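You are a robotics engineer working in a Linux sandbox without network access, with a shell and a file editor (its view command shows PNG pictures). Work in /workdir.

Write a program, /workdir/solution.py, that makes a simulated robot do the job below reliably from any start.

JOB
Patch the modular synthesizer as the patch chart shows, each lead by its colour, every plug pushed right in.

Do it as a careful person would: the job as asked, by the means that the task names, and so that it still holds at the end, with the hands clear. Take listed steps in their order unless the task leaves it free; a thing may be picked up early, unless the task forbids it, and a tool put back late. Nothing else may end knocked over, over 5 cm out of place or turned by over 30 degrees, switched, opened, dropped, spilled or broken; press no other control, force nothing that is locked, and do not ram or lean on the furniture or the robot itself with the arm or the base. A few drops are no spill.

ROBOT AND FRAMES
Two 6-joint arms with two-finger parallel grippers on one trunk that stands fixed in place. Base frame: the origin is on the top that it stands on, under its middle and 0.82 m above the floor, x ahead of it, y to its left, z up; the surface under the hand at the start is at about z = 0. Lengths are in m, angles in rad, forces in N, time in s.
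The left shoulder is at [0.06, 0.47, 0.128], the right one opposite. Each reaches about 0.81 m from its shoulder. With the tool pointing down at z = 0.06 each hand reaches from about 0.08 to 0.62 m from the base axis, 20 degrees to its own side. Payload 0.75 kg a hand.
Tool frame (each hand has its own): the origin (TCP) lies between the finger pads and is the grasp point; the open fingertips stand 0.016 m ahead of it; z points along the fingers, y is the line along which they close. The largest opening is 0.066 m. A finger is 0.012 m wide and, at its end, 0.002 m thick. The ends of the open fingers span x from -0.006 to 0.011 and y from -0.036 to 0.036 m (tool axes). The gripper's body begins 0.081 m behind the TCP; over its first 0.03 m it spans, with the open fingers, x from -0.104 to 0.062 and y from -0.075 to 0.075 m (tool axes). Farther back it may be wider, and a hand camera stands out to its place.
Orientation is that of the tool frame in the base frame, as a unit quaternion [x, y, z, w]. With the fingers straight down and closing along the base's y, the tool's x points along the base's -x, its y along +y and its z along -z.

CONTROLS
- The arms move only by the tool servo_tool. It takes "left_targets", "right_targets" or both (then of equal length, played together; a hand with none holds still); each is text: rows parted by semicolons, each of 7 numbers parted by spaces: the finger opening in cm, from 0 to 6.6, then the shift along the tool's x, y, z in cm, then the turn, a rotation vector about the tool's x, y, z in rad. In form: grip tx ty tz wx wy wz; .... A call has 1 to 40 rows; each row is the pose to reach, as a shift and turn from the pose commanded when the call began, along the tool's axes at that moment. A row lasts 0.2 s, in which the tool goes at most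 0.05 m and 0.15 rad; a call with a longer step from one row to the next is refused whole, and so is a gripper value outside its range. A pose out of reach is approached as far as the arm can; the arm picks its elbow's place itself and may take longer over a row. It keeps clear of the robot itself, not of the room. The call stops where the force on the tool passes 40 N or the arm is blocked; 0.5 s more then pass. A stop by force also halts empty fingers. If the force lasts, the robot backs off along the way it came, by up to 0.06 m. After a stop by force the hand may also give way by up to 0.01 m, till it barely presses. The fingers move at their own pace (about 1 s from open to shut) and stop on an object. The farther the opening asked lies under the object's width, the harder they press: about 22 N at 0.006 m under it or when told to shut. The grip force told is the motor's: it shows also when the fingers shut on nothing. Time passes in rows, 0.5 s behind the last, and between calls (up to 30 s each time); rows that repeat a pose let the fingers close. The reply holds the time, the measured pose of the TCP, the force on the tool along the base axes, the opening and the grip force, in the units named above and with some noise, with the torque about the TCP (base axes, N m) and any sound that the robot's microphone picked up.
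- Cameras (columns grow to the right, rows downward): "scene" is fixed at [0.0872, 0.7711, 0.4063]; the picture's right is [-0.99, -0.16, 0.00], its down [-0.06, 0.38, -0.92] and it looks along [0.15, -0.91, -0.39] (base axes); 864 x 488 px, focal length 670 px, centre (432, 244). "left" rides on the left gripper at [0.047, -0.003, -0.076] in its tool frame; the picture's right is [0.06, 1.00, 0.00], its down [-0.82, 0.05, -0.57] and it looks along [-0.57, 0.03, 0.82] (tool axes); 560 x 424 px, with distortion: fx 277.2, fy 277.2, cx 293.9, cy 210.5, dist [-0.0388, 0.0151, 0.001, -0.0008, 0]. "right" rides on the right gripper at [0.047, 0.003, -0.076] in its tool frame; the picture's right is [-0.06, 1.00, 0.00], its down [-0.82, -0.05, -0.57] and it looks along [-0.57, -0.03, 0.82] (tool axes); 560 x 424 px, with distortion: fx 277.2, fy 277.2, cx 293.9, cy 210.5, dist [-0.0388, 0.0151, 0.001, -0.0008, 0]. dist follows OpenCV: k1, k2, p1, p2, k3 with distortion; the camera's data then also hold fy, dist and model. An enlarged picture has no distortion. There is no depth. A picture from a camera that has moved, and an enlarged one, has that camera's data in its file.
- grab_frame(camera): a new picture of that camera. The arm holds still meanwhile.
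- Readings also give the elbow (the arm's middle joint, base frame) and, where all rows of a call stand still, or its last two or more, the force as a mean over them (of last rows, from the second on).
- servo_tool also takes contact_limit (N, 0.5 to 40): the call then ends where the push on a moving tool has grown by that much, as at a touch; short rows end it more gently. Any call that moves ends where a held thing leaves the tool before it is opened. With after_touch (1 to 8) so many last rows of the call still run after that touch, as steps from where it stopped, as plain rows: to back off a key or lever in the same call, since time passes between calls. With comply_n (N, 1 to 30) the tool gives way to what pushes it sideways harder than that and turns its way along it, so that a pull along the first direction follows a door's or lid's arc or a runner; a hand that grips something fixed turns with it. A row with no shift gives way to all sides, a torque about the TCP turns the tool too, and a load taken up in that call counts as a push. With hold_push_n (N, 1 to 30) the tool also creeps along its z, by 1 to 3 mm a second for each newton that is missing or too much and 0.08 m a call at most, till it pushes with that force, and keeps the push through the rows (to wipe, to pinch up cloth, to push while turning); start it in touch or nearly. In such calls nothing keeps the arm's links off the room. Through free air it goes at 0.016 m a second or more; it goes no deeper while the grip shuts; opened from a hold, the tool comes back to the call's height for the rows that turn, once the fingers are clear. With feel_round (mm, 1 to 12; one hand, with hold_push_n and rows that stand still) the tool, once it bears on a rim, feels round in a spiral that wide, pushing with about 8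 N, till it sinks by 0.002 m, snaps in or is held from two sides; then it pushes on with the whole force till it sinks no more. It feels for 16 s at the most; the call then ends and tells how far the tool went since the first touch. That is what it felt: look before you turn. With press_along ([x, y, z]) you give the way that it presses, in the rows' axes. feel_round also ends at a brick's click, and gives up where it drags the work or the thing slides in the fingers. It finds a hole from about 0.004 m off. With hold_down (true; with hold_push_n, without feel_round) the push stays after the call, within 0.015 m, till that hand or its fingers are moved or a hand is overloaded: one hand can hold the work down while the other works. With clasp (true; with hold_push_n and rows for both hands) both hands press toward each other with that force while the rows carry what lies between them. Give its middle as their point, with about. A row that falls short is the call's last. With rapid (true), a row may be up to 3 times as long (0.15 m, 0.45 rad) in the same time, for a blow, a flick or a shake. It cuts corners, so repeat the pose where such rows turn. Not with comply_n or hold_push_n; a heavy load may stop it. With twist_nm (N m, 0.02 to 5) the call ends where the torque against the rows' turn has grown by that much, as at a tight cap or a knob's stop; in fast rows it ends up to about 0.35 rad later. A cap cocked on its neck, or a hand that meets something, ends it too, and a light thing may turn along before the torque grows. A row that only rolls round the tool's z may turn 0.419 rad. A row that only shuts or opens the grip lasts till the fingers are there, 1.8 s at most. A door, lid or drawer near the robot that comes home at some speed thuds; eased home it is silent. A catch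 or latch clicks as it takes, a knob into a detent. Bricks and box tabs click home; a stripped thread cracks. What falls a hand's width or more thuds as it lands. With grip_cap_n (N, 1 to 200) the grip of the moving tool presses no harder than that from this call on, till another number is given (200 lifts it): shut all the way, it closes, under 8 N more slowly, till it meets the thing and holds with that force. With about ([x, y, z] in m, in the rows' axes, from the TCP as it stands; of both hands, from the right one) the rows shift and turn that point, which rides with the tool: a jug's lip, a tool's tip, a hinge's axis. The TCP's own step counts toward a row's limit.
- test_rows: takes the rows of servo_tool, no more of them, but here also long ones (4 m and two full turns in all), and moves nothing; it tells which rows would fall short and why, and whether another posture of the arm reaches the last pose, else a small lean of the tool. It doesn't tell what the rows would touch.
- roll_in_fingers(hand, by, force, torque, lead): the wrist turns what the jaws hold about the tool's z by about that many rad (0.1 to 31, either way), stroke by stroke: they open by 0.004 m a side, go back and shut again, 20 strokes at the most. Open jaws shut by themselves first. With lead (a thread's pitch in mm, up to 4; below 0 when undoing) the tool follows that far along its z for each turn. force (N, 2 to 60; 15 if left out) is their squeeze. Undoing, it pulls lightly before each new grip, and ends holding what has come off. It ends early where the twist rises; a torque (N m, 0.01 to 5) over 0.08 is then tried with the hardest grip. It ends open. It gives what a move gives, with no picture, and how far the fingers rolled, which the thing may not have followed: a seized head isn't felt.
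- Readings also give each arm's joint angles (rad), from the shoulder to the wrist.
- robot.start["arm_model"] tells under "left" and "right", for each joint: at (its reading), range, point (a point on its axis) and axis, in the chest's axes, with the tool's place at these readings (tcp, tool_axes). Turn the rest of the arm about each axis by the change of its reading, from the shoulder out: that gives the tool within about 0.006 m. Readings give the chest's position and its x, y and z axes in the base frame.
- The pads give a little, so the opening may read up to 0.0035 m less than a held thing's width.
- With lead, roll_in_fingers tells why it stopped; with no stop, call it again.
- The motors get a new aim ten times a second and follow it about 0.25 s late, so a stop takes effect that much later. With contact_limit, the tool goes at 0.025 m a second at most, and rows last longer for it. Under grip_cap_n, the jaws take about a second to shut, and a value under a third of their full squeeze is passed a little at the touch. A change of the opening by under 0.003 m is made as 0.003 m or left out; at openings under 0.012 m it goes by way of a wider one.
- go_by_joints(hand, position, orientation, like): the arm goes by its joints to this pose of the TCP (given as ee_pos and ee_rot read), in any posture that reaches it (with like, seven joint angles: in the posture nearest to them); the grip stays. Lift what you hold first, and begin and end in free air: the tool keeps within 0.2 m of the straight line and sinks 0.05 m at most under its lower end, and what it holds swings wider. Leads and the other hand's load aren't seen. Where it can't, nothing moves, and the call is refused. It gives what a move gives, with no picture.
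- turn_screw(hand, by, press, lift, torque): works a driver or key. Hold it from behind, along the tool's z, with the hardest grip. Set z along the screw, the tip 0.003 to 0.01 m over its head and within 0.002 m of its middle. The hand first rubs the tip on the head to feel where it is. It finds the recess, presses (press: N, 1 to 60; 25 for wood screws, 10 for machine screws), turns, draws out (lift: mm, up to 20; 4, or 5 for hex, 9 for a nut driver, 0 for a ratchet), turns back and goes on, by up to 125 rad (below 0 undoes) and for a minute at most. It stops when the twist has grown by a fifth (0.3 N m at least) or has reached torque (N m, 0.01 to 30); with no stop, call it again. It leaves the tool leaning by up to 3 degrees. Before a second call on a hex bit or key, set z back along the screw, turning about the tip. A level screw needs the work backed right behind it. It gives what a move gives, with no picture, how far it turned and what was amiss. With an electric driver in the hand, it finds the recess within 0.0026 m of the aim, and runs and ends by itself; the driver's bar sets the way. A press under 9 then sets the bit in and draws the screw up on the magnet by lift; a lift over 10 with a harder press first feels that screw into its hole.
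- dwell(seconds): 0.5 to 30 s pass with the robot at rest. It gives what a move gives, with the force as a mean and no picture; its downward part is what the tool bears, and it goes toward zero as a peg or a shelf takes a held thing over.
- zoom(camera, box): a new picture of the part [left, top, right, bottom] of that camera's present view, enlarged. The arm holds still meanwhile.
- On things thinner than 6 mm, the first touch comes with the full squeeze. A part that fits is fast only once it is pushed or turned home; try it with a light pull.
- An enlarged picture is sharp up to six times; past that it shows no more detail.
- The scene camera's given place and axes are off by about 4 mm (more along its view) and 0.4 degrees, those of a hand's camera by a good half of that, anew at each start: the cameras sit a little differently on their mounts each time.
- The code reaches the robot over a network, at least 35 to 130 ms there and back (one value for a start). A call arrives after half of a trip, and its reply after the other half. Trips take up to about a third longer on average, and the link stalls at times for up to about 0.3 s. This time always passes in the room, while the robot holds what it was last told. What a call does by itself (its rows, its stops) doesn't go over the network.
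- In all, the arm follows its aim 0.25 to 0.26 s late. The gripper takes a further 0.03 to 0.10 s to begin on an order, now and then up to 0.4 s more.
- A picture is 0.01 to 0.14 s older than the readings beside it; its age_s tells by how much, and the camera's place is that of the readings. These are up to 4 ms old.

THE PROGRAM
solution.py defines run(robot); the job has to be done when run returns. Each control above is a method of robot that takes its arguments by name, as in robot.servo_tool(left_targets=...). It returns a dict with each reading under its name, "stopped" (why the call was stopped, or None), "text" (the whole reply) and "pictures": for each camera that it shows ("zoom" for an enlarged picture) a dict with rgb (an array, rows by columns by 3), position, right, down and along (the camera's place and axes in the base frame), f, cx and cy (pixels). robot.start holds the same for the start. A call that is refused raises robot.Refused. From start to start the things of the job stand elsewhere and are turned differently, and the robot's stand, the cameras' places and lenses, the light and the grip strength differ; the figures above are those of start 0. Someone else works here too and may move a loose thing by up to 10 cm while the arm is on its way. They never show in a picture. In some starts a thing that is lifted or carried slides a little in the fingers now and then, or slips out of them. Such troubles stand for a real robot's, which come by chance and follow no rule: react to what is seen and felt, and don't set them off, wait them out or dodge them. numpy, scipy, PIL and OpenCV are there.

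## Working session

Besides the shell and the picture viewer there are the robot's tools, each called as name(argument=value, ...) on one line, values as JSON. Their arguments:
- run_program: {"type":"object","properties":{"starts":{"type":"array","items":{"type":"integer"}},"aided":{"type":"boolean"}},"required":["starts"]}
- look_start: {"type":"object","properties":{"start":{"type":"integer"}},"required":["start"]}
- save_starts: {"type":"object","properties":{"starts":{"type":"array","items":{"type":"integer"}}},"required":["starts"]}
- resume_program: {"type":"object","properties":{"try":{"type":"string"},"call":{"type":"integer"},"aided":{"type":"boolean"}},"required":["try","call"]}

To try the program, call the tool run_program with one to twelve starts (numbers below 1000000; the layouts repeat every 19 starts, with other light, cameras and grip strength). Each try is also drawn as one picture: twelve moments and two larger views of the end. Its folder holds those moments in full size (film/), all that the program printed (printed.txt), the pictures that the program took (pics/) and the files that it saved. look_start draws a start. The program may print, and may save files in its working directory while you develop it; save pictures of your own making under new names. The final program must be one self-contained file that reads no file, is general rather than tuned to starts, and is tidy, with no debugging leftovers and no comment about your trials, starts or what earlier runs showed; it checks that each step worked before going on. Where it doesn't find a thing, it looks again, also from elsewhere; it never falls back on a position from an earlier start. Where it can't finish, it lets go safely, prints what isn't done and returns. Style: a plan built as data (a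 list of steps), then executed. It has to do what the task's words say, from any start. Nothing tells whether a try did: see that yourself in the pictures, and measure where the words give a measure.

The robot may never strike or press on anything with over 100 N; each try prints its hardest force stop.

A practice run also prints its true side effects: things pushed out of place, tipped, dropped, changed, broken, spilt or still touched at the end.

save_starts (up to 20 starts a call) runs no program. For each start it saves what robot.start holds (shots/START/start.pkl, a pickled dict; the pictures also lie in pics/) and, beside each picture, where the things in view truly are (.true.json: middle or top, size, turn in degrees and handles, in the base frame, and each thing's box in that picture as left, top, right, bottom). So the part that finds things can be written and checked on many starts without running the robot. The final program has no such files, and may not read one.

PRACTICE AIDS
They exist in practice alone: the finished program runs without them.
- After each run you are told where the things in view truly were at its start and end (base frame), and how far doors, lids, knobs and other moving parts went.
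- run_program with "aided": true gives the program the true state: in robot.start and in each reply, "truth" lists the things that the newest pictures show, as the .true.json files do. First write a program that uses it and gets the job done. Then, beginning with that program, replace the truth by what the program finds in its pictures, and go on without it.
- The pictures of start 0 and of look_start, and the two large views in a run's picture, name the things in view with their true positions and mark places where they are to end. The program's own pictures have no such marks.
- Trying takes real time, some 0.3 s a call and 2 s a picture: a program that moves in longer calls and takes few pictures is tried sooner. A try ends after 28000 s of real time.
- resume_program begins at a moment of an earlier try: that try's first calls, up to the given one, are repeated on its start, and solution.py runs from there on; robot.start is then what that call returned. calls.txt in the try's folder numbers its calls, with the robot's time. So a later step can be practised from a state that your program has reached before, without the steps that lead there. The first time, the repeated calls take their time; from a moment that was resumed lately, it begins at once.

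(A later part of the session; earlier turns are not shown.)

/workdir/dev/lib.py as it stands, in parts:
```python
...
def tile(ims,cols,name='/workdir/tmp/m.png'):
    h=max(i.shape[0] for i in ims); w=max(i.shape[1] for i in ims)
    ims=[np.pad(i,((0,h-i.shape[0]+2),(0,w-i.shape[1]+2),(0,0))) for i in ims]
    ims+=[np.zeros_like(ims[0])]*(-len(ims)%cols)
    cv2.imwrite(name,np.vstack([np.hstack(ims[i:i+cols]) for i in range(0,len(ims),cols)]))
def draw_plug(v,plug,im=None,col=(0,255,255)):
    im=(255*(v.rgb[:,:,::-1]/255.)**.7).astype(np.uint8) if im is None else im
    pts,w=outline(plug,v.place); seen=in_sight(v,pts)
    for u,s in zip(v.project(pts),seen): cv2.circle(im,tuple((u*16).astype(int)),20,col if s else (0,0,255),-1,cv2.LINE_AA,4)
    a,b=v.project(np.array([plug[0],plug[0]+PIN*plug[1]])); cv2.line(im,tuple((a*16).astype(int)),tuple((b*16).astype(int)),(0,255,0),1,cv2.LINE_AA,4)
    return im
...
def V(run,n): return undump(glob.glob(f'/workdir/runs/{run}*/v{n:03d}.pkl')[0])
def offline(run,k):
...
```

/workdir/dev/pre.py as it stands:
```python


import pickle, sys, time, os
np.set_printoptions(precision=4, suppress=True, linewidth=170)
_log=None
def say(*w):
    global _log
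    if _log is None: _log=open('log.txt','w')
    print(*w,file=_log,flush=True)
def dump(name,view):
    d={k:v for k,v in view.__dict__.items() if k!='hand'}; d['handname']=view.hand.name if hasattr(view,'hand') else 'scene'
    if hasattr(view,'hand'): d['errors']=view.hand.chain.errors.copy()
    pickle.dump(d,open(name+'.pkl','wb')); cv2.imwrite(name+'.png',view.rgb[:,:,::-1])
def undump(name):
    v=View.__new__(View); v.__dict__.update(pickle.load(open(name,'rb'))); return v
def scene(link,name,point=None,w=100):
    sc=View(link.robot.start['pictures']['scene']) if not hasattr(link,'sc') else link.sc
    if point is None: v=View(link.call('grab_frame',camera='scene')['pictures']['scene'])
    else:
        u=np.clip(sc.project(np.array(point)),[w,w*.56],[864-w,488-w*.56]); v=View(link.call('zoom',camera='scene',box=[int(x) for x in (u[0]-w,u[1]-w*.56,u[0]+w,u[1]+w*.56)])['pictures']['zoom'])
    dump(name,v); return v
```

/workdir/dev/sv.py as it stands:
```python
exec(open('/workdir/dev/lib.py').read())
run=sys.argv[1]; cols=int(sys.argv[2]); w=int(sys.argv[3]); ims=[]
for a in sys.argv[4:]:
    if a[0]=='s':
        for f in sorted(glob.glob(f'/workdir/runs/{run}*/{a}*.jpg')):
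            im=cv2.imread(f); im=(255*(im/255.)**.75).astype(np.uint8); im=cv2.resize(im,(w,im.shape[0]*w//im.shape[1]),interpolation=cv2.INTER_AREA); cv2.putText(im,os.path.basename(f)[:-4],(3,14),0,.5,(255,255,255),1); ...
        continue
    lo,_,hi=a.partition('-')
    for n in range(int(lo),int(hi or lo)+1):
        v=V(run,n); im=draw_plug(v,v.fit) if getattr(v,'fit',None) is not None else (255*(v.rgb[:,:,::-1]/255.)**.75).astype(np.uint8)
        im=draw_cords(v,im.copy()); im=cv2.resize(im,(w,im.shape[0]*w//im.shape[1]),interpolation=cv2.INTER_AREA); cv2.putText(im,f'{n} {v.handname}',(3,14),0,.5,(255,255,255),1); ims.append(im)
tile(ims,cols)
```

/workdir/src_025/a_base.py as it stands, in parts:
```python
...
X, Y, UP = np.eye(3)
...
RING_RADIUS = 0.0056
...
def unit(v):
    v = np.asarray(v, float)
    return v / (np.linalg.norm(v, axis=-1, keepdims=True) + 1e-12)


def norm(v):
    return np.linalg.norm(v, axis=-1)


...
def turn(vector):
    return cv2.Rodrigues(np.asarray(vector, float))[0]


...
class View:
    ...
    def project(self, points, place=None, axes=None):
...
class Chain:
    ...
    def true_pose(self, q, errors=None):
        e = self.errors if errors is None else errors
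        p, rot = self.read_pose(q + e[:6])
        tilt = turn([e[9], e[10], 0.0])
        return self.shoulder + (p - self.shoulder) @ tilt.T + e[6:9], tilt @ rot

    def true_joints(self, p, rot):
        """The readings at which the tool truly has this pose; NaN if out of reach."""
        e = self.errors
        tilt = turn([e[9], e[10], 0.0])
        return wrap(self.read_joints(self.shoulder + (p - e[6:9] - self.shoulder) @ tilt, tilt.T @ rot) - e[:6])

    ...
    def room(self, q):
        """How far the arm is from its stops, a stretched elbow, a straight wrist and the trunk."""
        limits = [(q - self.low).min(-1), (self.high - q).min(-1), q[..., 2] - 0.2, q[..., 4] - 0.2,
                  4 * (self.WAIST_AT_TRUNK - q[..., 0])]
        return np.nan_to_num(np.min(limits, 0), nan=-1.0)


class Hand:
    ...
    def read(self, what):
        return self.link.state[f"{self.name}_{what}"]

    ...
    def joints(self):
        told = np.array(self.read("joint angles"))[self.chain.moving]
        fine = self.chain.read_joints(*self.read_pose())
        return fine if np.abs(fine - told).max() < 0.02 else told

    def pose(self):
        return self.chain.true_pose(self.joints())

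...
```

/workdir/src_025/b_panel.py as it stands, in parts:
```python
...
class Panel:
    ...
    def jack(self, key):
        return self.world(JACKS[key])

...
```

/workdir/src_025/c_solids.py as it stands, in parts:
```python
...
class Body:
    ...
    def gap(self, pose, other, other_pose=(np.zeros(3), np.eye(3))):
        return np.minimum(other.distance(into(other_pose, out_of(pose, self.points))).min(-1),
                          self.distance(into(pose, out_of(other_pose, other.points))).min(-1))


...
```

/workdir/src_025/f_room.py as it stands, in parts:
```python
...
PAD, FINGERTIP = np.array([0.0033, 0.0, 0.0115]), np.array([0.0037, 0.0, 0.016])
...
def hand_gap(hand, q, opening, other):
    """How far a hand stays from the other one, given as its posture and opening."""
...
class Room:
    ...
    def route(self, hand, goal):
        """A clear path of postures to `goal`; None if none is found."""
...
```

View /workdir/runs/025_start24/film.png

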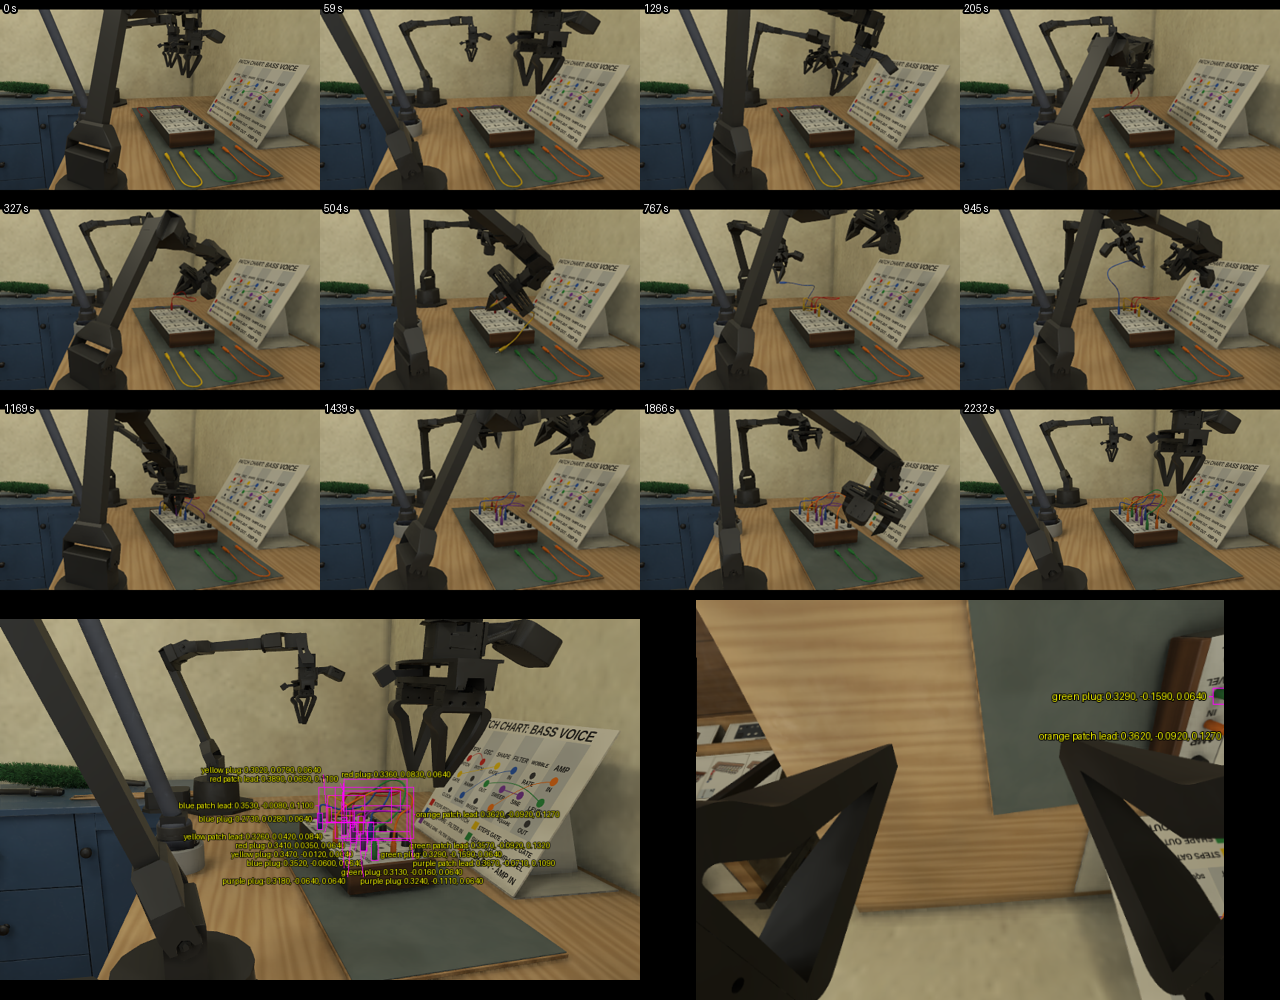

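```bash
cd /workdir; cat dev/lib.py; cat > tmp/t1.py <<'E'
exec(open('/workdir/dev/lib.py').read())
for run,k in (('025_start24',6),('025_start26',4)):
    job=offline(run,k)
    for h in job.hands:
        q=h.joints(); p,r=h.pose()
        print(run,h.name,q.round(2),p.round(3),r[:,2].round(2),r[:,0].round(2),'room',h.chain.room(q).round(2),'gap',job.room.gap(h,q,0.024).round(3),'hg',hand_gap(h,q,.024,(h.other.joints(),.066)).round(3),h.read('contact_force'), 'parked',h.parked.round(2))
    print(h.chain.low,h.chain.high)
E
python3 tmp/t1.py
```

```text
import glob,os
for _f in sorted(glob.glob('/workdir/src/*.py')): exec(open(_f).read().replace('__name__','"x"'))
exec(open('/workdir/dev/pre.py').read())
say=print
def lastrun(): return sorted(glob.glob('/workdir/runs/0*'))[-1]
def rect(v,o,ea,eb,ra,rb,step,tick):
    a=np.arange(ra[0],ra[1],step); b=np.arange(rb[0],rb[1],step)
    im=v.sample(v.rgb,o+a[None,:,None]*ea+b[:,None,None]*eb)[:,:,::-1].copy()
    im=(255*(im/255.)**.6).astype(np.uint8); ov=im.copy()
    for k in range(int(np.ceil(ra[0]/tick)),int(ra[1]/tick)+1):
        x=int(round((k*tick-ra[0])/step)); cv2.line(ov,(x,0),(x,len(b)),(0,255,255) if k==0 else (255,255,0),1); cv2.putText(im,f'{k*tick*1000:.0f}',(x+1,12),0,.35,(0,0,255),1)
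    for k in range(int(np.ceil(rb[0]/tick)),int(rb[1]/tick)+1):
        y=int(round((k*tick-rb[0])/step)); cv2.line(ov,(0,y),(len(a),y),(0,255,255) if k==0 else (255,255,0),1); cv2.putText(im,f'{k*tick*1000:.0f}',(1,y-1),0,.35,(0,0,255),1)
    return cv2.addWeighted(im,.75,ov,.25,0)
def tile(ims,cols,name='/workdir/tmp/m.png'):
    h=max(i.shape[0] for i in ims); w=max(i.shape[1] for i in ims)
    ims=[np.pad(i,((0,h-i.shape[0]+2),(0,w-i.shape[1]+2),(0,0))) for i in ims]
    ims+=[np.zeros_like(ims[0])]*(-len(ims)%cols)
    cv2.imwrite(name,np.vstack([np.hstack(ims[i:i+cols]) for i in range(0,len(ims),cols)]))
def draw_plug(v,plug,im=None,col=(0,255,255)):
    im=(255*(v.rgb[:,:,::-1]/255.)**.7).astype(np.uint8) if im is None else im
    pts,w=outline(plug,v.place); seen=in_sight(v,pts)
    for u,s in zip(v.project(pts),seen): cv2.circle(im,tuple((u*16).astype(int)),20,col if s else (0,0,255),-1,cv2.LINE_AA,4)
    a,b=v.project(np.array([plug[0],plug[0]+PIN*plug[1]])); cv2.line(im,tuple((a*16).astype(int)),tuple((b*16).astype(int)),(0,255,0),1,cv2.LINE_AA,4)
    return im
def white_of(v,P):
    px=[v.sample(v.rgb.astype(np.float32),(P.jack(k)+np.array([[[0,.012,0],[0,-.012,0]]])))[0] for k in P.rings(v)]
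    return np.median(np.vstack(px),0)

def undump(name):
    v=View.__new__(View); v.__dict__.update(pickle.load(open(name,'rb')))
    if v.rgb.ndim<3: v.rgb=cv2.imdecode(v.rgb,1)[:,:,::-1].copy()
    return v
def V(run,n): return undump(glob.glob(f'/workdir/runs/{run}*/v{n:03d}.pkl')[0])
def offline(run,k):
    src=''.join(open(f).read() for f in sorted(glob.glob('/workdir/src/*.py')))
    d,hs,ls,pl,n,_=pickle.load(open(glob.glob(f'/workdir/runs/{run}*/state{k:02d}.pkl')[0],'rb'))
    class R: pass
    r=R(); r.start=d['start0']; job=Job(r); job.__dict__.update(d); job.panel=Panel(*job.panel)
    for h,x in zip(job.hands,hs): h.chain.errors=x.pop('errors'); h.__dict__.update(x)
    job.leads=[Lead(l['colour'],*l['jacks']) for l in ls]
    for a,l in zip(job.leads,ls): a.__dict__.update(l)
    if pl is not None: job.plugged=set(pl)
    if 'readings' in d: job.link.state=d['readings']
    job.refurnish(); return job
def draw_cords(v,im):
    for name,c in getattr(v,'cords',{}).items():
        col=cv2.cvtColor(np.uint8([[[HUES[name]/2,255,150]]]),cv2.COLOR_HSV2BGR)[0,0].tolist()
        for u in v.project(c[::2]): cv2.circle(im,tuple((u*16).astype(int)),26,(255,255,255),-1,cv2.LINE_AA,4); cv2.circle(im,tuple((u*16).astype(int)),16,col,-1,cv2.LINE_AA,4)
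    return im
025_start24 left [0.49 0.55 0.69 0.95 1.7  2.21] [0.429 0.09  0.34 ] [-0.32 -0.76 -0.56] [ 0.08 -0.61  0.79] room 0.49 gap 0.176 hg 0.06 [-0.3, -0.2, 0.4] parked [ 0.19 -0.37  1.88  0.    1.64  0.19]
025_start24 right [ 0.93  0.57  0.98 -0.14  1.4   0.93] [ 0.411 -0.052  0.162] [ 0.19  0.08 -0.98] [-0.98  0.02 -0.19] room 0.65 gap 0.067 hg 0.055 [2.2, 2.1, 2.6] parked [ 0.19 -0.38  1.88  0.    1.64  0.19]
[-3.0543 -1.8151  0.0349 -3.0543 -1.8326 -3.0543] [3.0543 1.2217 3.1067 3.0543 2.1991 3.0543]
025_start26 left [ 0.17 -0.39  1.89  0.02  1.64  0.17] [0.294 0.425 0.251] [-0.01 -0.03 -1.  ] [-1.    0.02  0.01] room 0.56 gap 0.194 hg 0.261 [-0.7, 0.2, -0.6] parked [ 0.19 -0.38  1.88  0.    1.64  0.19]
025_start26 right [ 0.79  0.44  1.16 -0.11  1.5  -0.51] [ 0.418 -0.144  0.169] [ 0.09 -0.08 -0.99] [-0.28 -0.96  0.05] room 0.7 gap 0.074 hg 0.261 [2.5, 3.5, 2.6] parked [ 0.19 -0.38  1.88  0.    1.64  0.19]
[-3.0543 -1.8151  0.0349 -3.0543 -1.8326 -3.0543] [3.0543 1.2217 3.1067 3.0543 2.1991 3.0543]
```

```bash
cd /workdir; grep -n "place_panel" runs/025_start26/log.txt | cut -c1-100; grep -n "place_panel" runs/025_start24/log.txt | cut -c1-100; grep -n -A3 "cord width" runs/025_start2[46]/log.txt | cut -c1-200; python3 dev/sv.py 025_start24 3 520 s0634 s0677 s0698 114 117 122
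```

```text
42:[167 279s]  place_panel (True,[ 332.2,-167., -7.1])
68:[261 426s]  place_panel (True,[ 332.2,-167., -7.1])
75:[281 465s]  place_panel (True,[ 332.2,-167., -7.1])
104:[386 623s]  place_panel (True,[ 332.2,-167., -7.1])
140:[500 831s]  place_panel (True,[ 332.2,-167., -7.1])
166:[574 973s]  place_panel (True,[ 338.8,-164.3,-56.8])
179:[615 1029s]  place_panel (True,[ 338.8,-164.3,-56.8])
196:[654 1113s]  place_panel (True,[ 338.8,-164.3,-56.8])
266:[830 1391s]  place_panel (True,[ 338.8,-164.3,-56.8])
275:[851 1433s]  place_panel (True,[ 338.8,-164.3,-56.8])
303:[940 1580s]  place_panel (True,[ 338.8,-164.3,-56.8])
327:[985 1680s]  place_panel (True,[ 338.8,-164.3,-56.8])
387:[1162 1946s]  place_panel (True,[ 338.8,-164.3,-56.8])
414:[1239 2074s]  place_panel (True,[ 338.8,-164.3,-56.8])
431:[1287 2155s]  place_panel (True,[ 338.8,-164.3,-56.8])
467:[1388 2323s]  place_panel (True,[ 338.8,-164.3,-56.8])
480:[1413 2373s]  place_panel (True,[ 353.3,-167.5, 40.9])
518:[1518 2538s]  place_panel (True,[ 353.3,-167.5, 40.9])
561:[1629 2722s]  place_panel (True,[ 353.3,-167.5, 40.9])
42:[162 261s]  place_panel (True,[326.,-42.3,63.2])
74:[261 415s]  place_panel (True,[326.,-42.3,63.2])
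81:[284 459s]  place_panel (True,[326.,-42.3,63.2])
107:[366 583s]  place_panel (True,[326.,-42.3,63.2])
138:[455 736s]  place_panel (True,[326.,-42.3,63.2])
166:[537 852s]  place_panel (True,[326.,-42.3,63.2])
197:[646 1022s]  place_panel (True,[326.,-42.3,63.2])
223:[714 1137s]  place_panel (True,[333.4,-39.,109.8])
238:[760 1208s]  place_panel (True,[333.4,-39.,109.8])
275:[867 1388s]  place_panel (True,[333.4,-39.,109.8])
285:[889 1436s]  place_panel (True,[333.4,-39.,109.8])
308:[962 1561s]  place_panel (True,[333.4,-39.,109.8])
323:[1003 1632s]  place_panel (True,[333.4,-39.,109.8])
354:[1094 1780s]  place_panel (True,[333.4,-39.,109.8])
365:[1113 1814s]  place_panel (True,[333.4,-39.,109.8])
375:[1136 1858s]  place_panel (True,[333.4,-39.,109.8])
407:[1231 2014s]  place_panel (True,[333.4,-39.,109.8])
438:[1317 2160s]  place_panel (True,[333.4,-39.,109.8])
runs/025_start24/log.txt:78:[267 428s]  cord width left 0.0022 [224.2 73.5 122.5] [-0.02 -0.59 -0.8 ]
runs/025_start24/log.txt-79-[272 439s]  pull_cord [449.6 53.3 71.4]
runs/025_start24/log.txt-80-[272 439s] survey
runs/025_start24/log.txt-81-[284 459s]  place_panel (True,[326.,-42.3,63.2])
--
runs/025_start24/log.txt:203:[651 1034s]  cord width right 0.0018 [ 274. -108.9 131. ] [ 0.32 0.24 -0.92]
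runs/025_start24/log.txt-204-[656 1044s]  pull_cord [404.  13.  85.3]
runs/025_start24/log.txt-205-[656 1044s] survey
runs/025_start24/log.txt-206-[657 1047s] REPLY stopped in row 12 (right hand): the arm was blocked; the commanded pose is now the measured one ['stops so far: 1','stopped in row 12 (right hand): the a
--
runs/025_start24/log.txt:282:[874 1408s]  cord width right 0.0019 [384.1 -23.9 179.4] [-0.  0.26 -0.97]
runs/025_start24/log.txt-283-[878 1416s]  pull_cord [408.8 10.9 88.6]
runs/025_start24/log.txt-284-[878 1416s] survey
runs/025_start24/log.txt-285-[889 1436s]  place_panel (True,[333.4,-39.,109.8])
--
runs/025_start24/log.txt:362:[1098 1789s]  cord width right 0.0017 [ 359.7 -112.3 163. ] [-0.08 0.4 -0.91]
runs/025_start24/log.txt-363-[1102 1797s]  pull_cord [ 426.3 -122.3  92.8]
runs/025_start24/log.txt-364-[1102 1797s] survey
runs/025_start24/log.txt-365-[1113 1814s]  place_panel (True,[333.4,-39.,109.8])
--
runs/025_start24/log.txt:372:[1120 1828s]  cord width left 0.0019 [397.8 -4. 154.9] [ 0.  -0.26 -0.97]
runs/025_start24/log.txt-373-[1124 1835s]  pull_cord [409.  15.9 100. ]
runs/025_start24/log.txt-374-[1124 1835s] survey
runs/025_start24/log.txt-375-[1136 1858s]  place_panel (True,[333.4,-39.,109.8])
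--
runs/025_start26/log.txt:72:[265 435s]  cord width right 0.0015 [259.1 -66.9 75.7] [ 0.16 0.33 -0.93]
runs/025_start26/log.txt-73-[270 446s]  pull_cord [461.6 -71.4 57.6]
runs/025_start26/log.txt-74-[270 446s] survey
runs/025_start26/log.txt-75-[281 465s]  place_panel (True,[ 332.2,-167., -7.1])
--
runs/025_start26/log.txt:146:[509 854s]  cord width right 0.0013 [ 318.1 -101.7 204. ] [ 0.26 0.08 -0.96]
runs/025_start26/log.txt-147-[513 862s]  pull_cord [425.6 -75.1 81. ]
runs/025_start26/log.txt-148-[513 862s] survey
runs/025_start26/log.txt-149-[514 865s] REPLY stopped in row 12 (right hand): the arm was blocked; the commanded pose is now the measured one ['stops so far: 1','stopped in row 12 (right hand): the ar
--
runs/025_start26/log.txt:272:[836 1404s]  cord width left 0.0012 [362.5 -77.1 175.2] [ 0.04 -0.47 -0.88]
runs/025_start26/log.txt-273-[840 1411s]  pull_cord [387.8 -71.8 93.7]
runs/025_start26/log.txt-274-[840 1411s] survey
runs/025_start26/log.txt-275-[851 1433s]  place_panel (True,[ 338.8,-164.3,-56.8])
--
runs/025_start26/log.txt:477:[1399 2346s]  cord width right 0.0015 [ 334.6 -227.3 206.7] [-0.11 0.03 -0.99]
runs/025_start26/log.txt-478-[1403 2354s]  pull_cord [ 400.8 -177.2  96. ]
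runs/025_start26/log.txt-479-[1403 2354s] survey
runs/025_start26/log.txt-480-[1413 2373s]  place_panel (True,[ 353.3,-167.5, 40.9])
```

View /workdir/tmp/m.png

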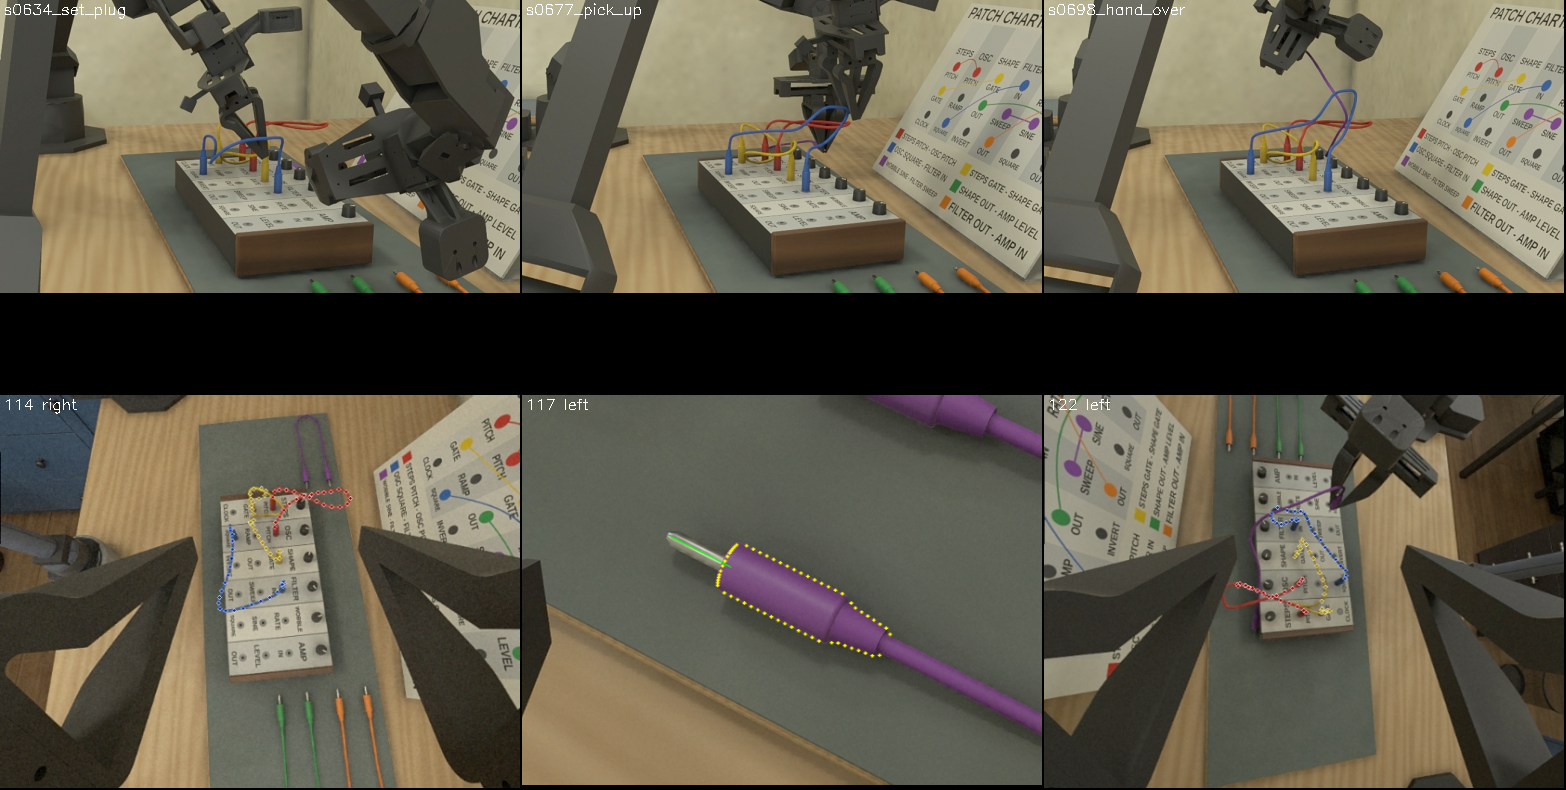

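```bash
cd /workdir; ls runs/025_start26/s0[45]* runs/025_start26/s1[34]*; python3 - <<'E'
import cv2,numpy as np,glob
ims=[]
for f in ['runs/025_start24/s0677_pick_up.jpg']+sorted(glob.glob('runs/025_start26/s05[1-5]*'))[:1]:
    im=cv2.imread(f); print(f,im.shape); im=(255*(im/255.)**.55).astype(np.uint8); h,w=im.shape[:2]
    c=im[0:int(h*.7),int(w*.3):int(w*.85)]; ims.append(cv2.resize(c,None,fx=1.7,fy=1.7,interpolation=cv2.INTER_CUBIC))
cv2.imwrite('tmp/m.png',np.hstack(ims))
E
cat src/c_solids.py
```

```text
runs/025_start26/s0422_pick_up.jpg
runs/025_start26/s0441_hand_over.jpg
runs/025_start26/s0460_hand_over.jpg
runs/025_start26/s0487_set_plug.jpg
runs/025_start26/s0538_pick_up.jpg
runs/025_start26/s0559_hand_over.jpg
runs/025_start26/s1307_pick_up.jpg
runs/025_start26/s1327_hand_over.jpg
runs/025_start26/s1347_hand_over.jpg
runs/025_start26/s1374_set_plug.jpg
runs/025_start26/s1421_dress.jpg
runs/025_start26/s1437_pick_up.jpg
runs/025_start26/s1458_hand_over.jpg
runs/025_start26/s1476_hand_over.jpg
runs/025_start24/s0677_pick_up.jpg (488, 864, 3)
runs/025_start26/s0538_pick_up.jpg (488, 864, 3)


# ---------------------------------------------------------------- keeping clear

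def box(x, y, z):
    return np.array(list(itertools.product(x, y, z)))


class Body:
    """A few convex parts, each given by its corners."""

    def __init__(self, parts, fine=0.012):
        planes = [np.unique(ConvexHull(corners).equations.round(7), axis=0) for corners in parts]
        self.planes, self.firsts = np.vstack(planes), np.cumsum([0] + [len(p) for p in planes[:-1]])
        self.points = np.vstack([np.linspace(a, b, int(norm(a - b) / fine) + 2)
                                 for corners, faces in zip(parts, planes)
                                 for a, b in itertools.combinations(corners, 2)
                                 if np.sum(np.abs(np.c_[[a, b], [1, 1]] @ faces.T).max(0) < 1e-6) >= 2])

    def heights(self, points):
        return points @ self.planes[:, :3].T + self.planes[:, 3]

    def distance(self, points):
        """At least how far each point lies outside."""
        return np.maximum.reduceat(self.heights(points), self.firsts, axis=-1).min(-1)

    def blocks(self, starts, ends):
        """Whether each line from a start to an end passes through a part."""
        a, b = self.heights(starts), self.heights(ends)
        share = a / np.where(a == b, 1e-12, a - b)
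        enter = np.maximum.reduceat(np.where(a > 0, np.where(b > 0, 2.0, share), 0.0), self.firsts, axis=-1)
        leave = np.minimum.reduceat(np.where(b > 0, share, 1.0), self.firsts, axis=-1)
        return np.any(enter < leave, axis=-1)

    def gap(self, pose, other, other_pose=(np.zeros(3), np.eye(3))):
        return np.minimum(other.distance(into(other_pose, out_of(pose, self.points))).min(-1),
                          self.distance(into(pose, out_of(other_pose, other.points))).min(-1))


def out_of(pose, points):
    """Points given in the frame of a pose (or of each of a stack of poses), in the base frame."""
    return pose[0][..., None, :] + points @ undo(pose[1])


def into(pose, points):
    return (points - pose[0][..., None, :]) @ pose[1]


def finger_parts(opening, side):
    tip = np.vstack([box((-0.0015, 0.009), (0, 0.002), (0.016,)), box((-0.024, 0.02), (0.005, 0.024), (-0.03,))])
    root = box((-0.03, 0.031), (0.005, 0.029), (-0.074, -0.03))
    return [(part + [0, opening / 2, 0]) * [1, side, 1] for part in (tip, root)]


@functools.lru_cache(None)
def gripper(opening):
    """A hand in its tool frame: fingers, rail, the two camera housings and the wrist."""
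    return Body(finger_parts(opening, 1) + finger_parts(opening, -1) + [
        box((-0.028, 0.024), (-0.076, 0.076), (-0.1, -0.074)), box((0.02, 0.063), (-0.014, 0.014), (-0.096, -0.072)),
        box((-0.118, -0.03), (-0.023, 0.023), (-0.14, -0.094)), box((-0.04, 0.04), (-0.04, 0.04), (-0.23, -0.1))])
```

View /workdir/tmp/m.png

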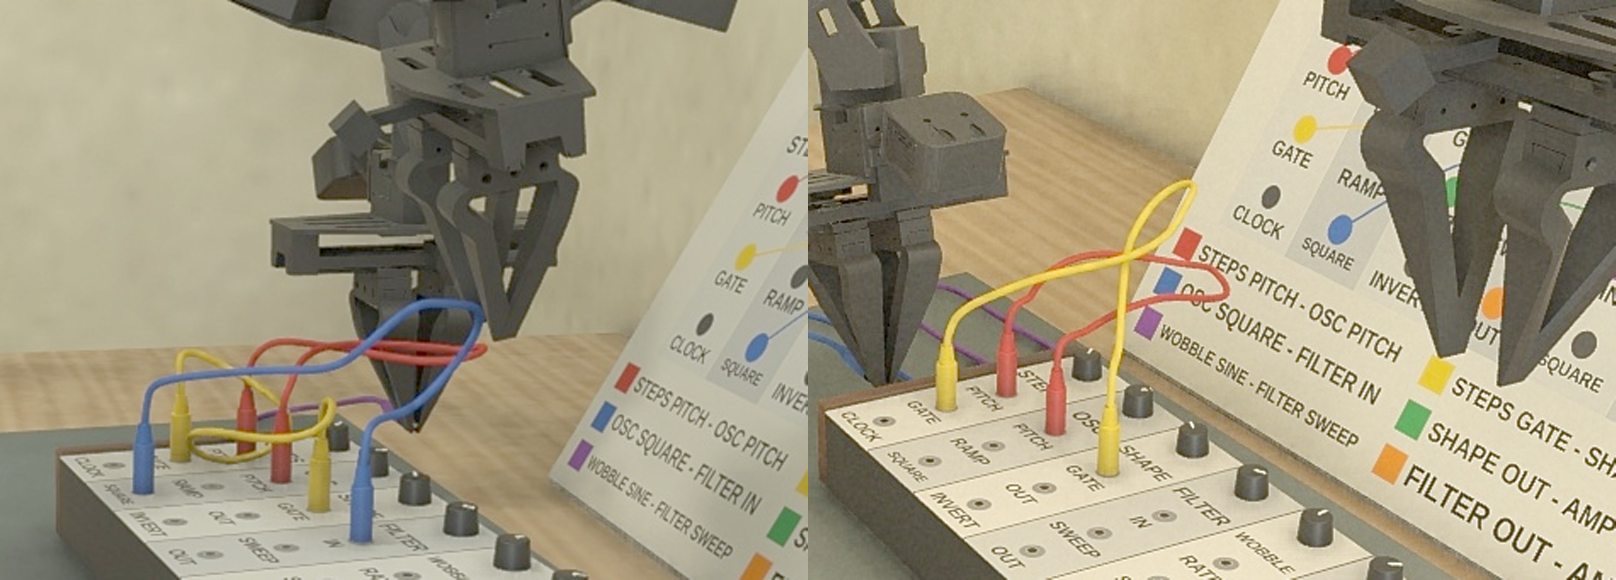

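```bash
cd /workdir; cat > tmp/t1.py <<'E'
exec(open('/workdir/dev/lib.py').read())
for run,k,end,z in (('025_start24',6,[.404,.013,.0853],[.32,.24,-.92]),('025_start26',4,[.4256,-.0751,.081],[.26,.08,-.96])):
    job=offline(run,k); h=job.hands[1]
    p,r=h.pose(); z=unit(z); r=turn(np.cross(r[:,2],z))@r
    p=np.array(end)-r@PAD-0.05*z; q=h.chain.true_joints(p,r); print('start',p.round(3),q.round(2),h.chain.room(q))
    print('shaft',[(round(p[2]+d,2),round(float(h.chain.room(h.chain.true_joints(p+d*UP,r))),2)) for d in np.arange(0,.2,.03)])
    h.joints=lambda q=q:q
    path=job.room.route(h,h.parked)
    P,R=h.chain.true_pose(path)
    print(np.c_[P,R[:,:,2],path][:14].round(3))
E
python3 tmp/t1.py
```

```text
start [ 0.388 -0.002  0.143] [ 1.03  0.52  1.17 -0.2   1.07  1.07] 0.7017507674381251
shaft [(np.float64(0.14), 0.7), (np.float64(0.17), 0.71), (np.float64(0.2), 0.7), (np.float64(0.23), 0.63), (np.float64(0.26), 0.44), (np.float64(0.29), -1.0), (np.float64(0.32), -1.0)]
[[ 0.388 -0.002  0.158  0.318  0.238 -0.918  1.031  0.516  1.122 -0.201  1.114  1.058]
 [ 0.388 -0.002  0.173  0.318  0.238 -0.918  1.031  0.512  1.079 -0.198  1.161  1.05 ]
 [ 0.388 -0.002  0.188  0.318  0.238 -0.918  1.031  0.514  1.025 -0.195  1.212  1.042]
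 [ 0.388 -0.002  0.203  0.318  0.238 -0.918  1.032  0.517  0.971 -0.192  1.263  1.033]
 [ 0.388 -0.001  0.213  0.318  0.238 -0.918  1.032  0.524  0.925 -0.191  1.301  1.027]
 [ 0.388 -0.001  0.223  0.318  0.238 -0.918  1.032  0.531  0.879 -0.189  1.339  1.021]
 [ 0.388 -0.002  0.233  0.318  0.238 -0.918  1.032  0.539  0.833 -0.188  1.378  1.015]
 [ 0.399 -0.029  0.239  0.309  0.212 -0.927  0.985  0.488  0.891 -0.177  1.392  0.97 ]
 [ 0.408 -0.057  0.244  0.299  0.188 -0.936  0.938  0.437  0.949 -0.167  1.407  0.924]
 [ 0.415 -0.085  0.249  0.286  0.164 -0.944  0.892  0.386  1.007 -0.157  1.422  0.878]
 [ 0.419 -0.113  0.254  0.272  0.143 -0.952  0.845  0.335  1.065 -0.146  1.436  0.833]
 [ 0.422 -0.141  0.258  0.256  0.122 -0.959  0.799  0.285  1.123 -0.136  1.451  0.787]
 [ 0.422 -0.168  0.261  0.239  0.104 -0.965  0.752  0.234  1.181 -0.125  1.465  0.741]
 [ 0.421 -0.196  0.264  0.221  0.087 -0.971  0.706  0.183  1.239 -0.115  1.48   0.695]]
start [ 0.41  -0.077  0.141] [ 0.9   0.44  1.26 -0.15  1.18 -0.37] 0.7776840698104186
shaft [(np.float64(0.14), 0.78), (np.float64(0.17), 0.79), (np.float64(0.2), 0.79), (np.float64(0.23), 0.72), (np.float64(0.26), 0.58), (np.float64(0.29), 0.31), (np.float64(0.32), -1.0)]
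[[ 0.411 -0.077  0.156  0.259  0.079 -0.963  0.899  0.439  1.218 -0.148  1.223 -0.379]
 [ 0.41  -0.077  0.171  0.259  0.079 -0.963  0.899  0.435  1.175 -0.145  1.27  -0.387]
 [ 0.411 -0.077  0.186  0.259  0.079 -0.963  0.899  0.436  1.123 -0.144  1.32  -0.395]
 [ 0.41  -0.077  0.201  0.259  0.079 -0.963  0.899  0.437  1.072 -0.142  1.37  -0.403]
 [ 0.411 -0.077  0.211  0.259  0.079 -0.963  0.899  0.442  1.029 -0.141  1.407 -0.409]
 [ 0.411 -0.077  0.221  0.259  0.079 -0.963  0.899  0.448  0.986 -0.141  1.443 -0.415]
 [ 0.41  -0.077  0.231  0.259  0.079 -0.963  0.899  0.454  0.944 -0.14   1.48  -0.421]
 [ 0.416 -0.103  0.237  0.246  0.061 -0.967  0.855  0.402  1.002 -0.131  1.49  -0.382]
 [ 0.419 -0.13   0.243  0.231  0.044 -0.972  0.811  0.35   1.06  -0.123  1.5   -0.344]
 [ 0.421 -0.156  0.248  0.215  0.029 -0.976  0.767  0.298  1.119 -0.114  1.51  -0.306]
 [ 0.42  -0.183  0.253  0.199  0.015 -0.98   0.723  0.246  1.177 -0.105  1.52  -0.267]
 [ 0.418 -0.208  0.256  0.181  0.003 -0.983  0.678  0.194  1.235 -0.096  1.53  -0.229]
 [ 0.414 -0.234  0.26   0.163 -0.008 -0.987  0.634  0.143  1.294 -0.088  1.54  -0.191]
 [ 0.408 -0.258  0.262  0.144 -0.017 -0.989  0.59   0.091  1.352 -0.079  1.55  -0.152]]
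```

```bash
cd /workdir; sed -n 180,266p runs/025_start26/log.txt | cut -c1-210
```

```text
[615 1029s]  trace red [111,112,113] 2 0.32 zmax 120.9 mid [467. -78. 105.]
[615 1029s]  trace yellow [111,112,113] 2 0.5 zmax 171.8 mid [ 414. -114. 170.]
[615 1029s]  search blue [111,112,113] [[372.0,21.0,15.0],[1.0,0.2,-0.2],0.78)]
[615 1029s]  trace blue [111,112,113] 2 -0.2 zmax 145.3 mid [254. -44. 100.]
[618 1038s]  search blue [111,112,113,114] [[371.0,21.0,18.0],[1.0,0.2,-0.1],0.78)]
[618 1038s]  trace blue [111,112,113,114] 2 0.51 zmax 112.7 mid [213. -0. 72.]
[618 1038s] STATE 5 call 618
[618 1038s] plug_in blue (3,0)
[618 1038s] pick_up blue (3,0)
[618 1038s]  grasp left ((2.2),'[11.8 0. 11.5][-90.  0.]',(0.024)) {'left': inf,'right': (0.4)}
[618 1038s]  grasp right ((4.4),'[-14.1  0.  16.2][-75.  0.]',(0.015)) {'left': inf,'right': (0.4)}
[628 1066s]  measure [116,115] ([371.5,21.7,15.6],[ 0.97,0.23,-0.1 ],'d',[ 0.3,0.6,-2.4],[0.97,0.95])
[628 1066s]  grasp left ((2.4),'[11.8 0. 11.5][-90.  0.]',(0.024)) {'left': inf,'right': (0.4)}
[638 1079s] SAY blue lead,jack (3,0): the left hand has no plug in its fingers; trying again
[638 1079s] recover blue (3,0)
[641 1082s] survey
[654 1113s]  place_panel (True,[ 338.8,-164.3,-56.8])
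[654 1113s]  trace red [117,118,119] 2 0.32 zmax 120.4 mid [468. -76. 102.]
[654 1113s]  trace yellow [117,118,119] 2 0.39 zmax 177.6 mid [ 412. -114. 170.]
[654 1113s]  search blue [117,118,119] [[371.0,20.0,14.0],[1.0,0.2,-0.0],0.75)]
[654 1113s]  trace blue [117,118,119] 2 0.46 zmax 110.5 mid [215. -7. 59.]
[654 1113s] pick_up blue (3,0)
[654 1113s]  grasp left ((2.7),'[11.8 0. 11.5][-90.  0.]',(0.024)) {'left': inf,'right': (0.4)}
[654 1113s]  grasp right ((4.7),'[-9.3 0. 16.9][-75.  0.]',(0.024)) {'left': inf,'right': (0.4)}
[664 1144s]  measure [121,120] ([370.9,21.3,13.5],[ 0.98,0.2,-0.01],'d',[ 0.2,0.7,-0.7],[0.98,0.93])
[664 1144s]  grasp left ((2.5),'[11.8 0. 13.5][-90.  0.]',(0.024)) {'left': inf,'right': (0.4)}
[674 1155s]  close_on ('left','[11.8 0. 13.5][-90.  0.]','w',0.0019,'at',[382.2,27.,26.5],'z',[ 0.04,-0.25,-0.97],'err',[ 0.4,-0.1,0.1])
[676 1157s] hand_over left blue (3,0)
[686 1178s]  measure [122,123] ([374.8,-1.9,208.9],[ 0.79,0.07,-0.6 ],'d',[-1.2,-0.6,-0.2],[0.97,1. ])
[693 1186s]  close_on ('right','[ 8.8 0. 23.3][25. 0.]','w',0.0085,'at',[356.7,-3.8,224.7],'z',[ 0.5,0.11,-0.86],'err',[ 0.8,0.1,-0.3])
[697 1190s] set_plug right blue (3,0)
[706 1203s]  search blue [125,126] [[348.0,-189.0,109.0],[-0.2,0.0,1.0],0.66),[354.0,-191.0,67.0],[0.1,-0.1,-1.0],0.64)]
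[706 1203s]  measure [125,126] ([ 349.8,-187.5, 72.1],[ 0.01,-0.03,-1. ],'d',[-2.7,1.5,-1.8],[0.85,0.31])
[706 1203s]  pin [125,126] False dtip [ 1.3 -1.3 1.8] [0.8 0.3] [0.7 0.6] shift [[-0.1,0.5],[-0.1,0.5]]
[710 1213s]  measure [125,126,127] ([ 352.6,-190.2, 75.5],[ 0.,-0.02,-1. ],'d',[ 0.,-1.3,1.7],[0.78,0.37,0.88])
[710 1213s]  pin [125,126,127] True dtip [-0.4 0.5 -0.5] [0.8 0.3 0.9] [0.7 0.5 1. ] shift [[-0.1,0.5],[-0.1,0.5]]
[710 1213s]  sight_pin ('right','[ 8.7 0.9 22. ][25. 0.]')
[716 1223s]  sink [ 352.2 -188.4  56. ] [ 351.9 -188.6  53.8]
[718 1225s]  push ((13.2),[1.5,-2.1,16.9]
[718 1225s]  enter (False,(13.2),[1.5,-2.1,16.9],'x',[ 0.64,-0.64,-0.43])
[726 1235s]  measure [128,129,130] ([ 352.9,-188.2, 73.7],[-0.01,0.,-1. ],'d',[-0.2,0.2,-0.2],[0.88,0.8,0.88])
[726 1235s]  pin [128,129,130] True dtip [-0.1 0.1 -0.1] [0.9 0.8 0.9] [0.8 1. 0.8] shift [[-0.2,0.6],[-0.2,0.6]]
[726 1235s]  sight_pin ('right','[ 8.5 0.9 22.4][24. 0.]')
[729 1241s]  sink [ 352.2 -188.  58.4] [ 351.5 -188.4  52.9]
[731 1243s]  push ((12.4),[0.5,-3.0,17.7]
[731 1243s]  enter (False,(12.4),[0.5,-3.0,17.7],'x',[ 0.65,-0.64,-0.41])
[739 1255s]  measure [131,132,133] ([ 352.2,-187.5, 75. ],[-0.02,0.,-1. ],'d',[-0.1,-0.1,0.3],[0.9,0.88,0.95])
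[739 1255s]  pin [131,132,133] True dtip [-0.  0.2 -0.1] [0.9 0.9 1. ] [1. 1. 1.] shift [[0.,0.6],[0.,0.6]]
[739 1255s]  sight_pin ('right','[ 8.3 1. 22.3][23. 1.]')
[744 1264s]  sink [ 353. -188.3  57.6] [ 352. -188.7  53.4]
[746 1267s]  push ((12.9),[0.5,-2.1,12.6]
[746 1267s]  enter (False,(12.9),[0.5,-2.1,12.6],'x',[ 0.65,-0.65,-0.4 ])
[754 1276s]  measure [134,135,136] ([ 353.8,-188.9, 73.5],[ 0.06,-0.06,-1. ],'d',[ 0.6,-0.5,0.4],[0.86,0.87,0.6 ])
[754 1276s]  pin [134,135,136] True dtip [-0.7 0.8 -0.1] [0.9 1. 0.5] [0.8 1. 0.7] shift [[0.3,0.3],[0.3,0.3]]
[754 1276s]  sight_pin ('right','[ 8.7 0.9 21.7][25. 0.]')
[758 1283s]  sink [ 352.2 -188.2  58.3] [ 351.5 -188.8  53.4]
[760 1286s]  push ((12.9),[0.5,-3.8,18.3]
[760 1286s]  enter (False,(12.9),[0.5,-3.8,18.3],'x',[ 0.65,-0.64,-0.42])
[761 1287s] SAY blue lead,jack (3,0): the pin doesn't find jack (3,0); trying again
[761 1287s] recover blue (3,0)
[761 1287s] set_plug right blue (3,0)
[770 1298s]  search blue [138,139] [[349.0,-180.0,104.0],[-0.1,0.1,1.0],0.64)]
[770 1298s]  measure [138,139] ([ 354.,-187., 74.7],[-0.01,0.01,-1. ],'d',[-0.4,0.5,-0.3],[0.86,0.54])
[770 1298s]  pin [138,139] False dtip [-0.1 0.2 -0. ] [0.9 0.4] [1. 0.] shift [[-0.1,0.8],[-0.1,0.8]]
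[773 1304s]  measure [138,139,140] ([ 354.5,-187.4, 75.2],[-0.01,0.02,-1. ],'d',[0.2,0.1,0.2],[0.82,0.51,0.78])
[773 1304s]  pin [138,139,140] True dtip [-0.3 0.2 0. ] [0.8 0.5 0.8] [1. 0.1 0.9] shift [[-0.1,0.8],[-0.1,0.8]]
[773 1304s]  sight_pin ('right','[ 8.5 0.9 21.6][23. 0.]')
[777 1312s]  sink [ 352.3 -187.6  57.1] [ 351.6 -187.9  53.9]
[779 1315s]  push ((13.2),[0.9,-1.9,15.9]
[779 1315s]  enter (False,(13.2),[0.9,-1.9,15.9],'x',[ 0.59,-0.7,-0.39])
[787 1325s]  measure [141,142,143] ([ 354.2,-186.6, 74.4],[ 0.01,-0.01,-1. ],'d',[ 0.,0.1,-0. ],[0.84,0.83,0.63])
[787 1325s]  pin [141,142,143] True dtip [-0.3 0.2 -0. ] [0.8 0.8 0.6] [1. 1. 1.] shift [[0.4,0.6],[0.4,0.6]]
[787 1325s]  sight_pin ('right','[ 8.3 0.9 21.7][23. 0.]')
[793 1336s]  sink [ 353.4 -188.1  59. ] [ 352.9 -188.4  53.9]
[795 1338s]  push ((13.5),[2.1,-1.2,16.4]
[795 1338s]  enter (False,(13.5),[2.1,-1.2,16.4],'x',[ 0.59,-0.7,-0.4 ])
[804 1352s]  measure [144,145,146] ([ 353.8,-188., 72.8],[ 0.02,-0.03,-1. ],'d',[ 0.3,-0.4,0.2],[0.88,0.69,0.61])
[804 1352s]  pin [144,145,146] True dtip [-0.2 0.4 -0.2] [0.9 0.7 0.6] [0.9 1. 0.7] shift [[0.2,0.7],[0.2,0.7]]
[804 1352s]  sight_pin ('right','[ 8.6 0.9 21.6][25. 0.]')
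[805 1356s]  sink [ 353.6 -188.5  60.5] [ 351.2 -189.6  51.2]
[807 1359s]  push ((4.7),[-1.8,-3.2,11.1]
[807 1359s]  enter (True,(4.7),[-1.8,-3.2,11.1],'x',[ 0.58,-0.69,-0.42])
[810 1362s]  push ((-0.1),[0.6,-2.2,13.6]
[813 1363s]  seat blue [147,148] -0.5
[818 1367s]  seat blue [149,150] -0.4
[819 1367s] survey
[830 1391s]  place_panel (True,[ 338.8,-164.3,-56.8])
```

```bash
cd /workdir; cat > tmp/t2.py <<'E'
exec(open('/workdir/dev/lib.py').read())
run=sys.argv[1]; job=offline(run,int(sys.argv[2])); jack=eval(sys.argv[3]); ims=[]
for n in map(int,sys.argv[4:]):
    v=V(run,n); im=draw_plug(v,v.fit); pl=job.panel.jack(jack)+(v.shift if v.shift is not None else 0)
    a=np.linspace(0,2*np.pi,24); 
    for r in (0.00175,RING_RADIUS):
        for u in v.project(pl+r*np.c_[np.cos(a),np.sin(a),0*a]): cv2.circle(im,tuple((u*16).astype(int)),8,(0,0,255),-1,cv2.LINE_AA,4)
    c=v.project(pl+0.008*UP).astype(int); s=int(0.017/norm(pl-v.place)*v.focal[0])
    im=cv2.getRectSubPix(im,(2*s,2*s),tuple(map(float,c))); im=cv2.resize(im,(380,380),interpolation=cv2.INTER_CUBIC); cv2.putText(im,f'{n} {v.handname} {np.round(unit(pl-v.place),1)}',(3,14),0,.45,(255,255,255),1); ims.append(im)
tile(ims,4)
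E
python3 tmp/t2.py 025_start26 5 "(3,0)" 128 129 130 131 132 133 141 142 143 144 145 146
```

```text
(no output)
```

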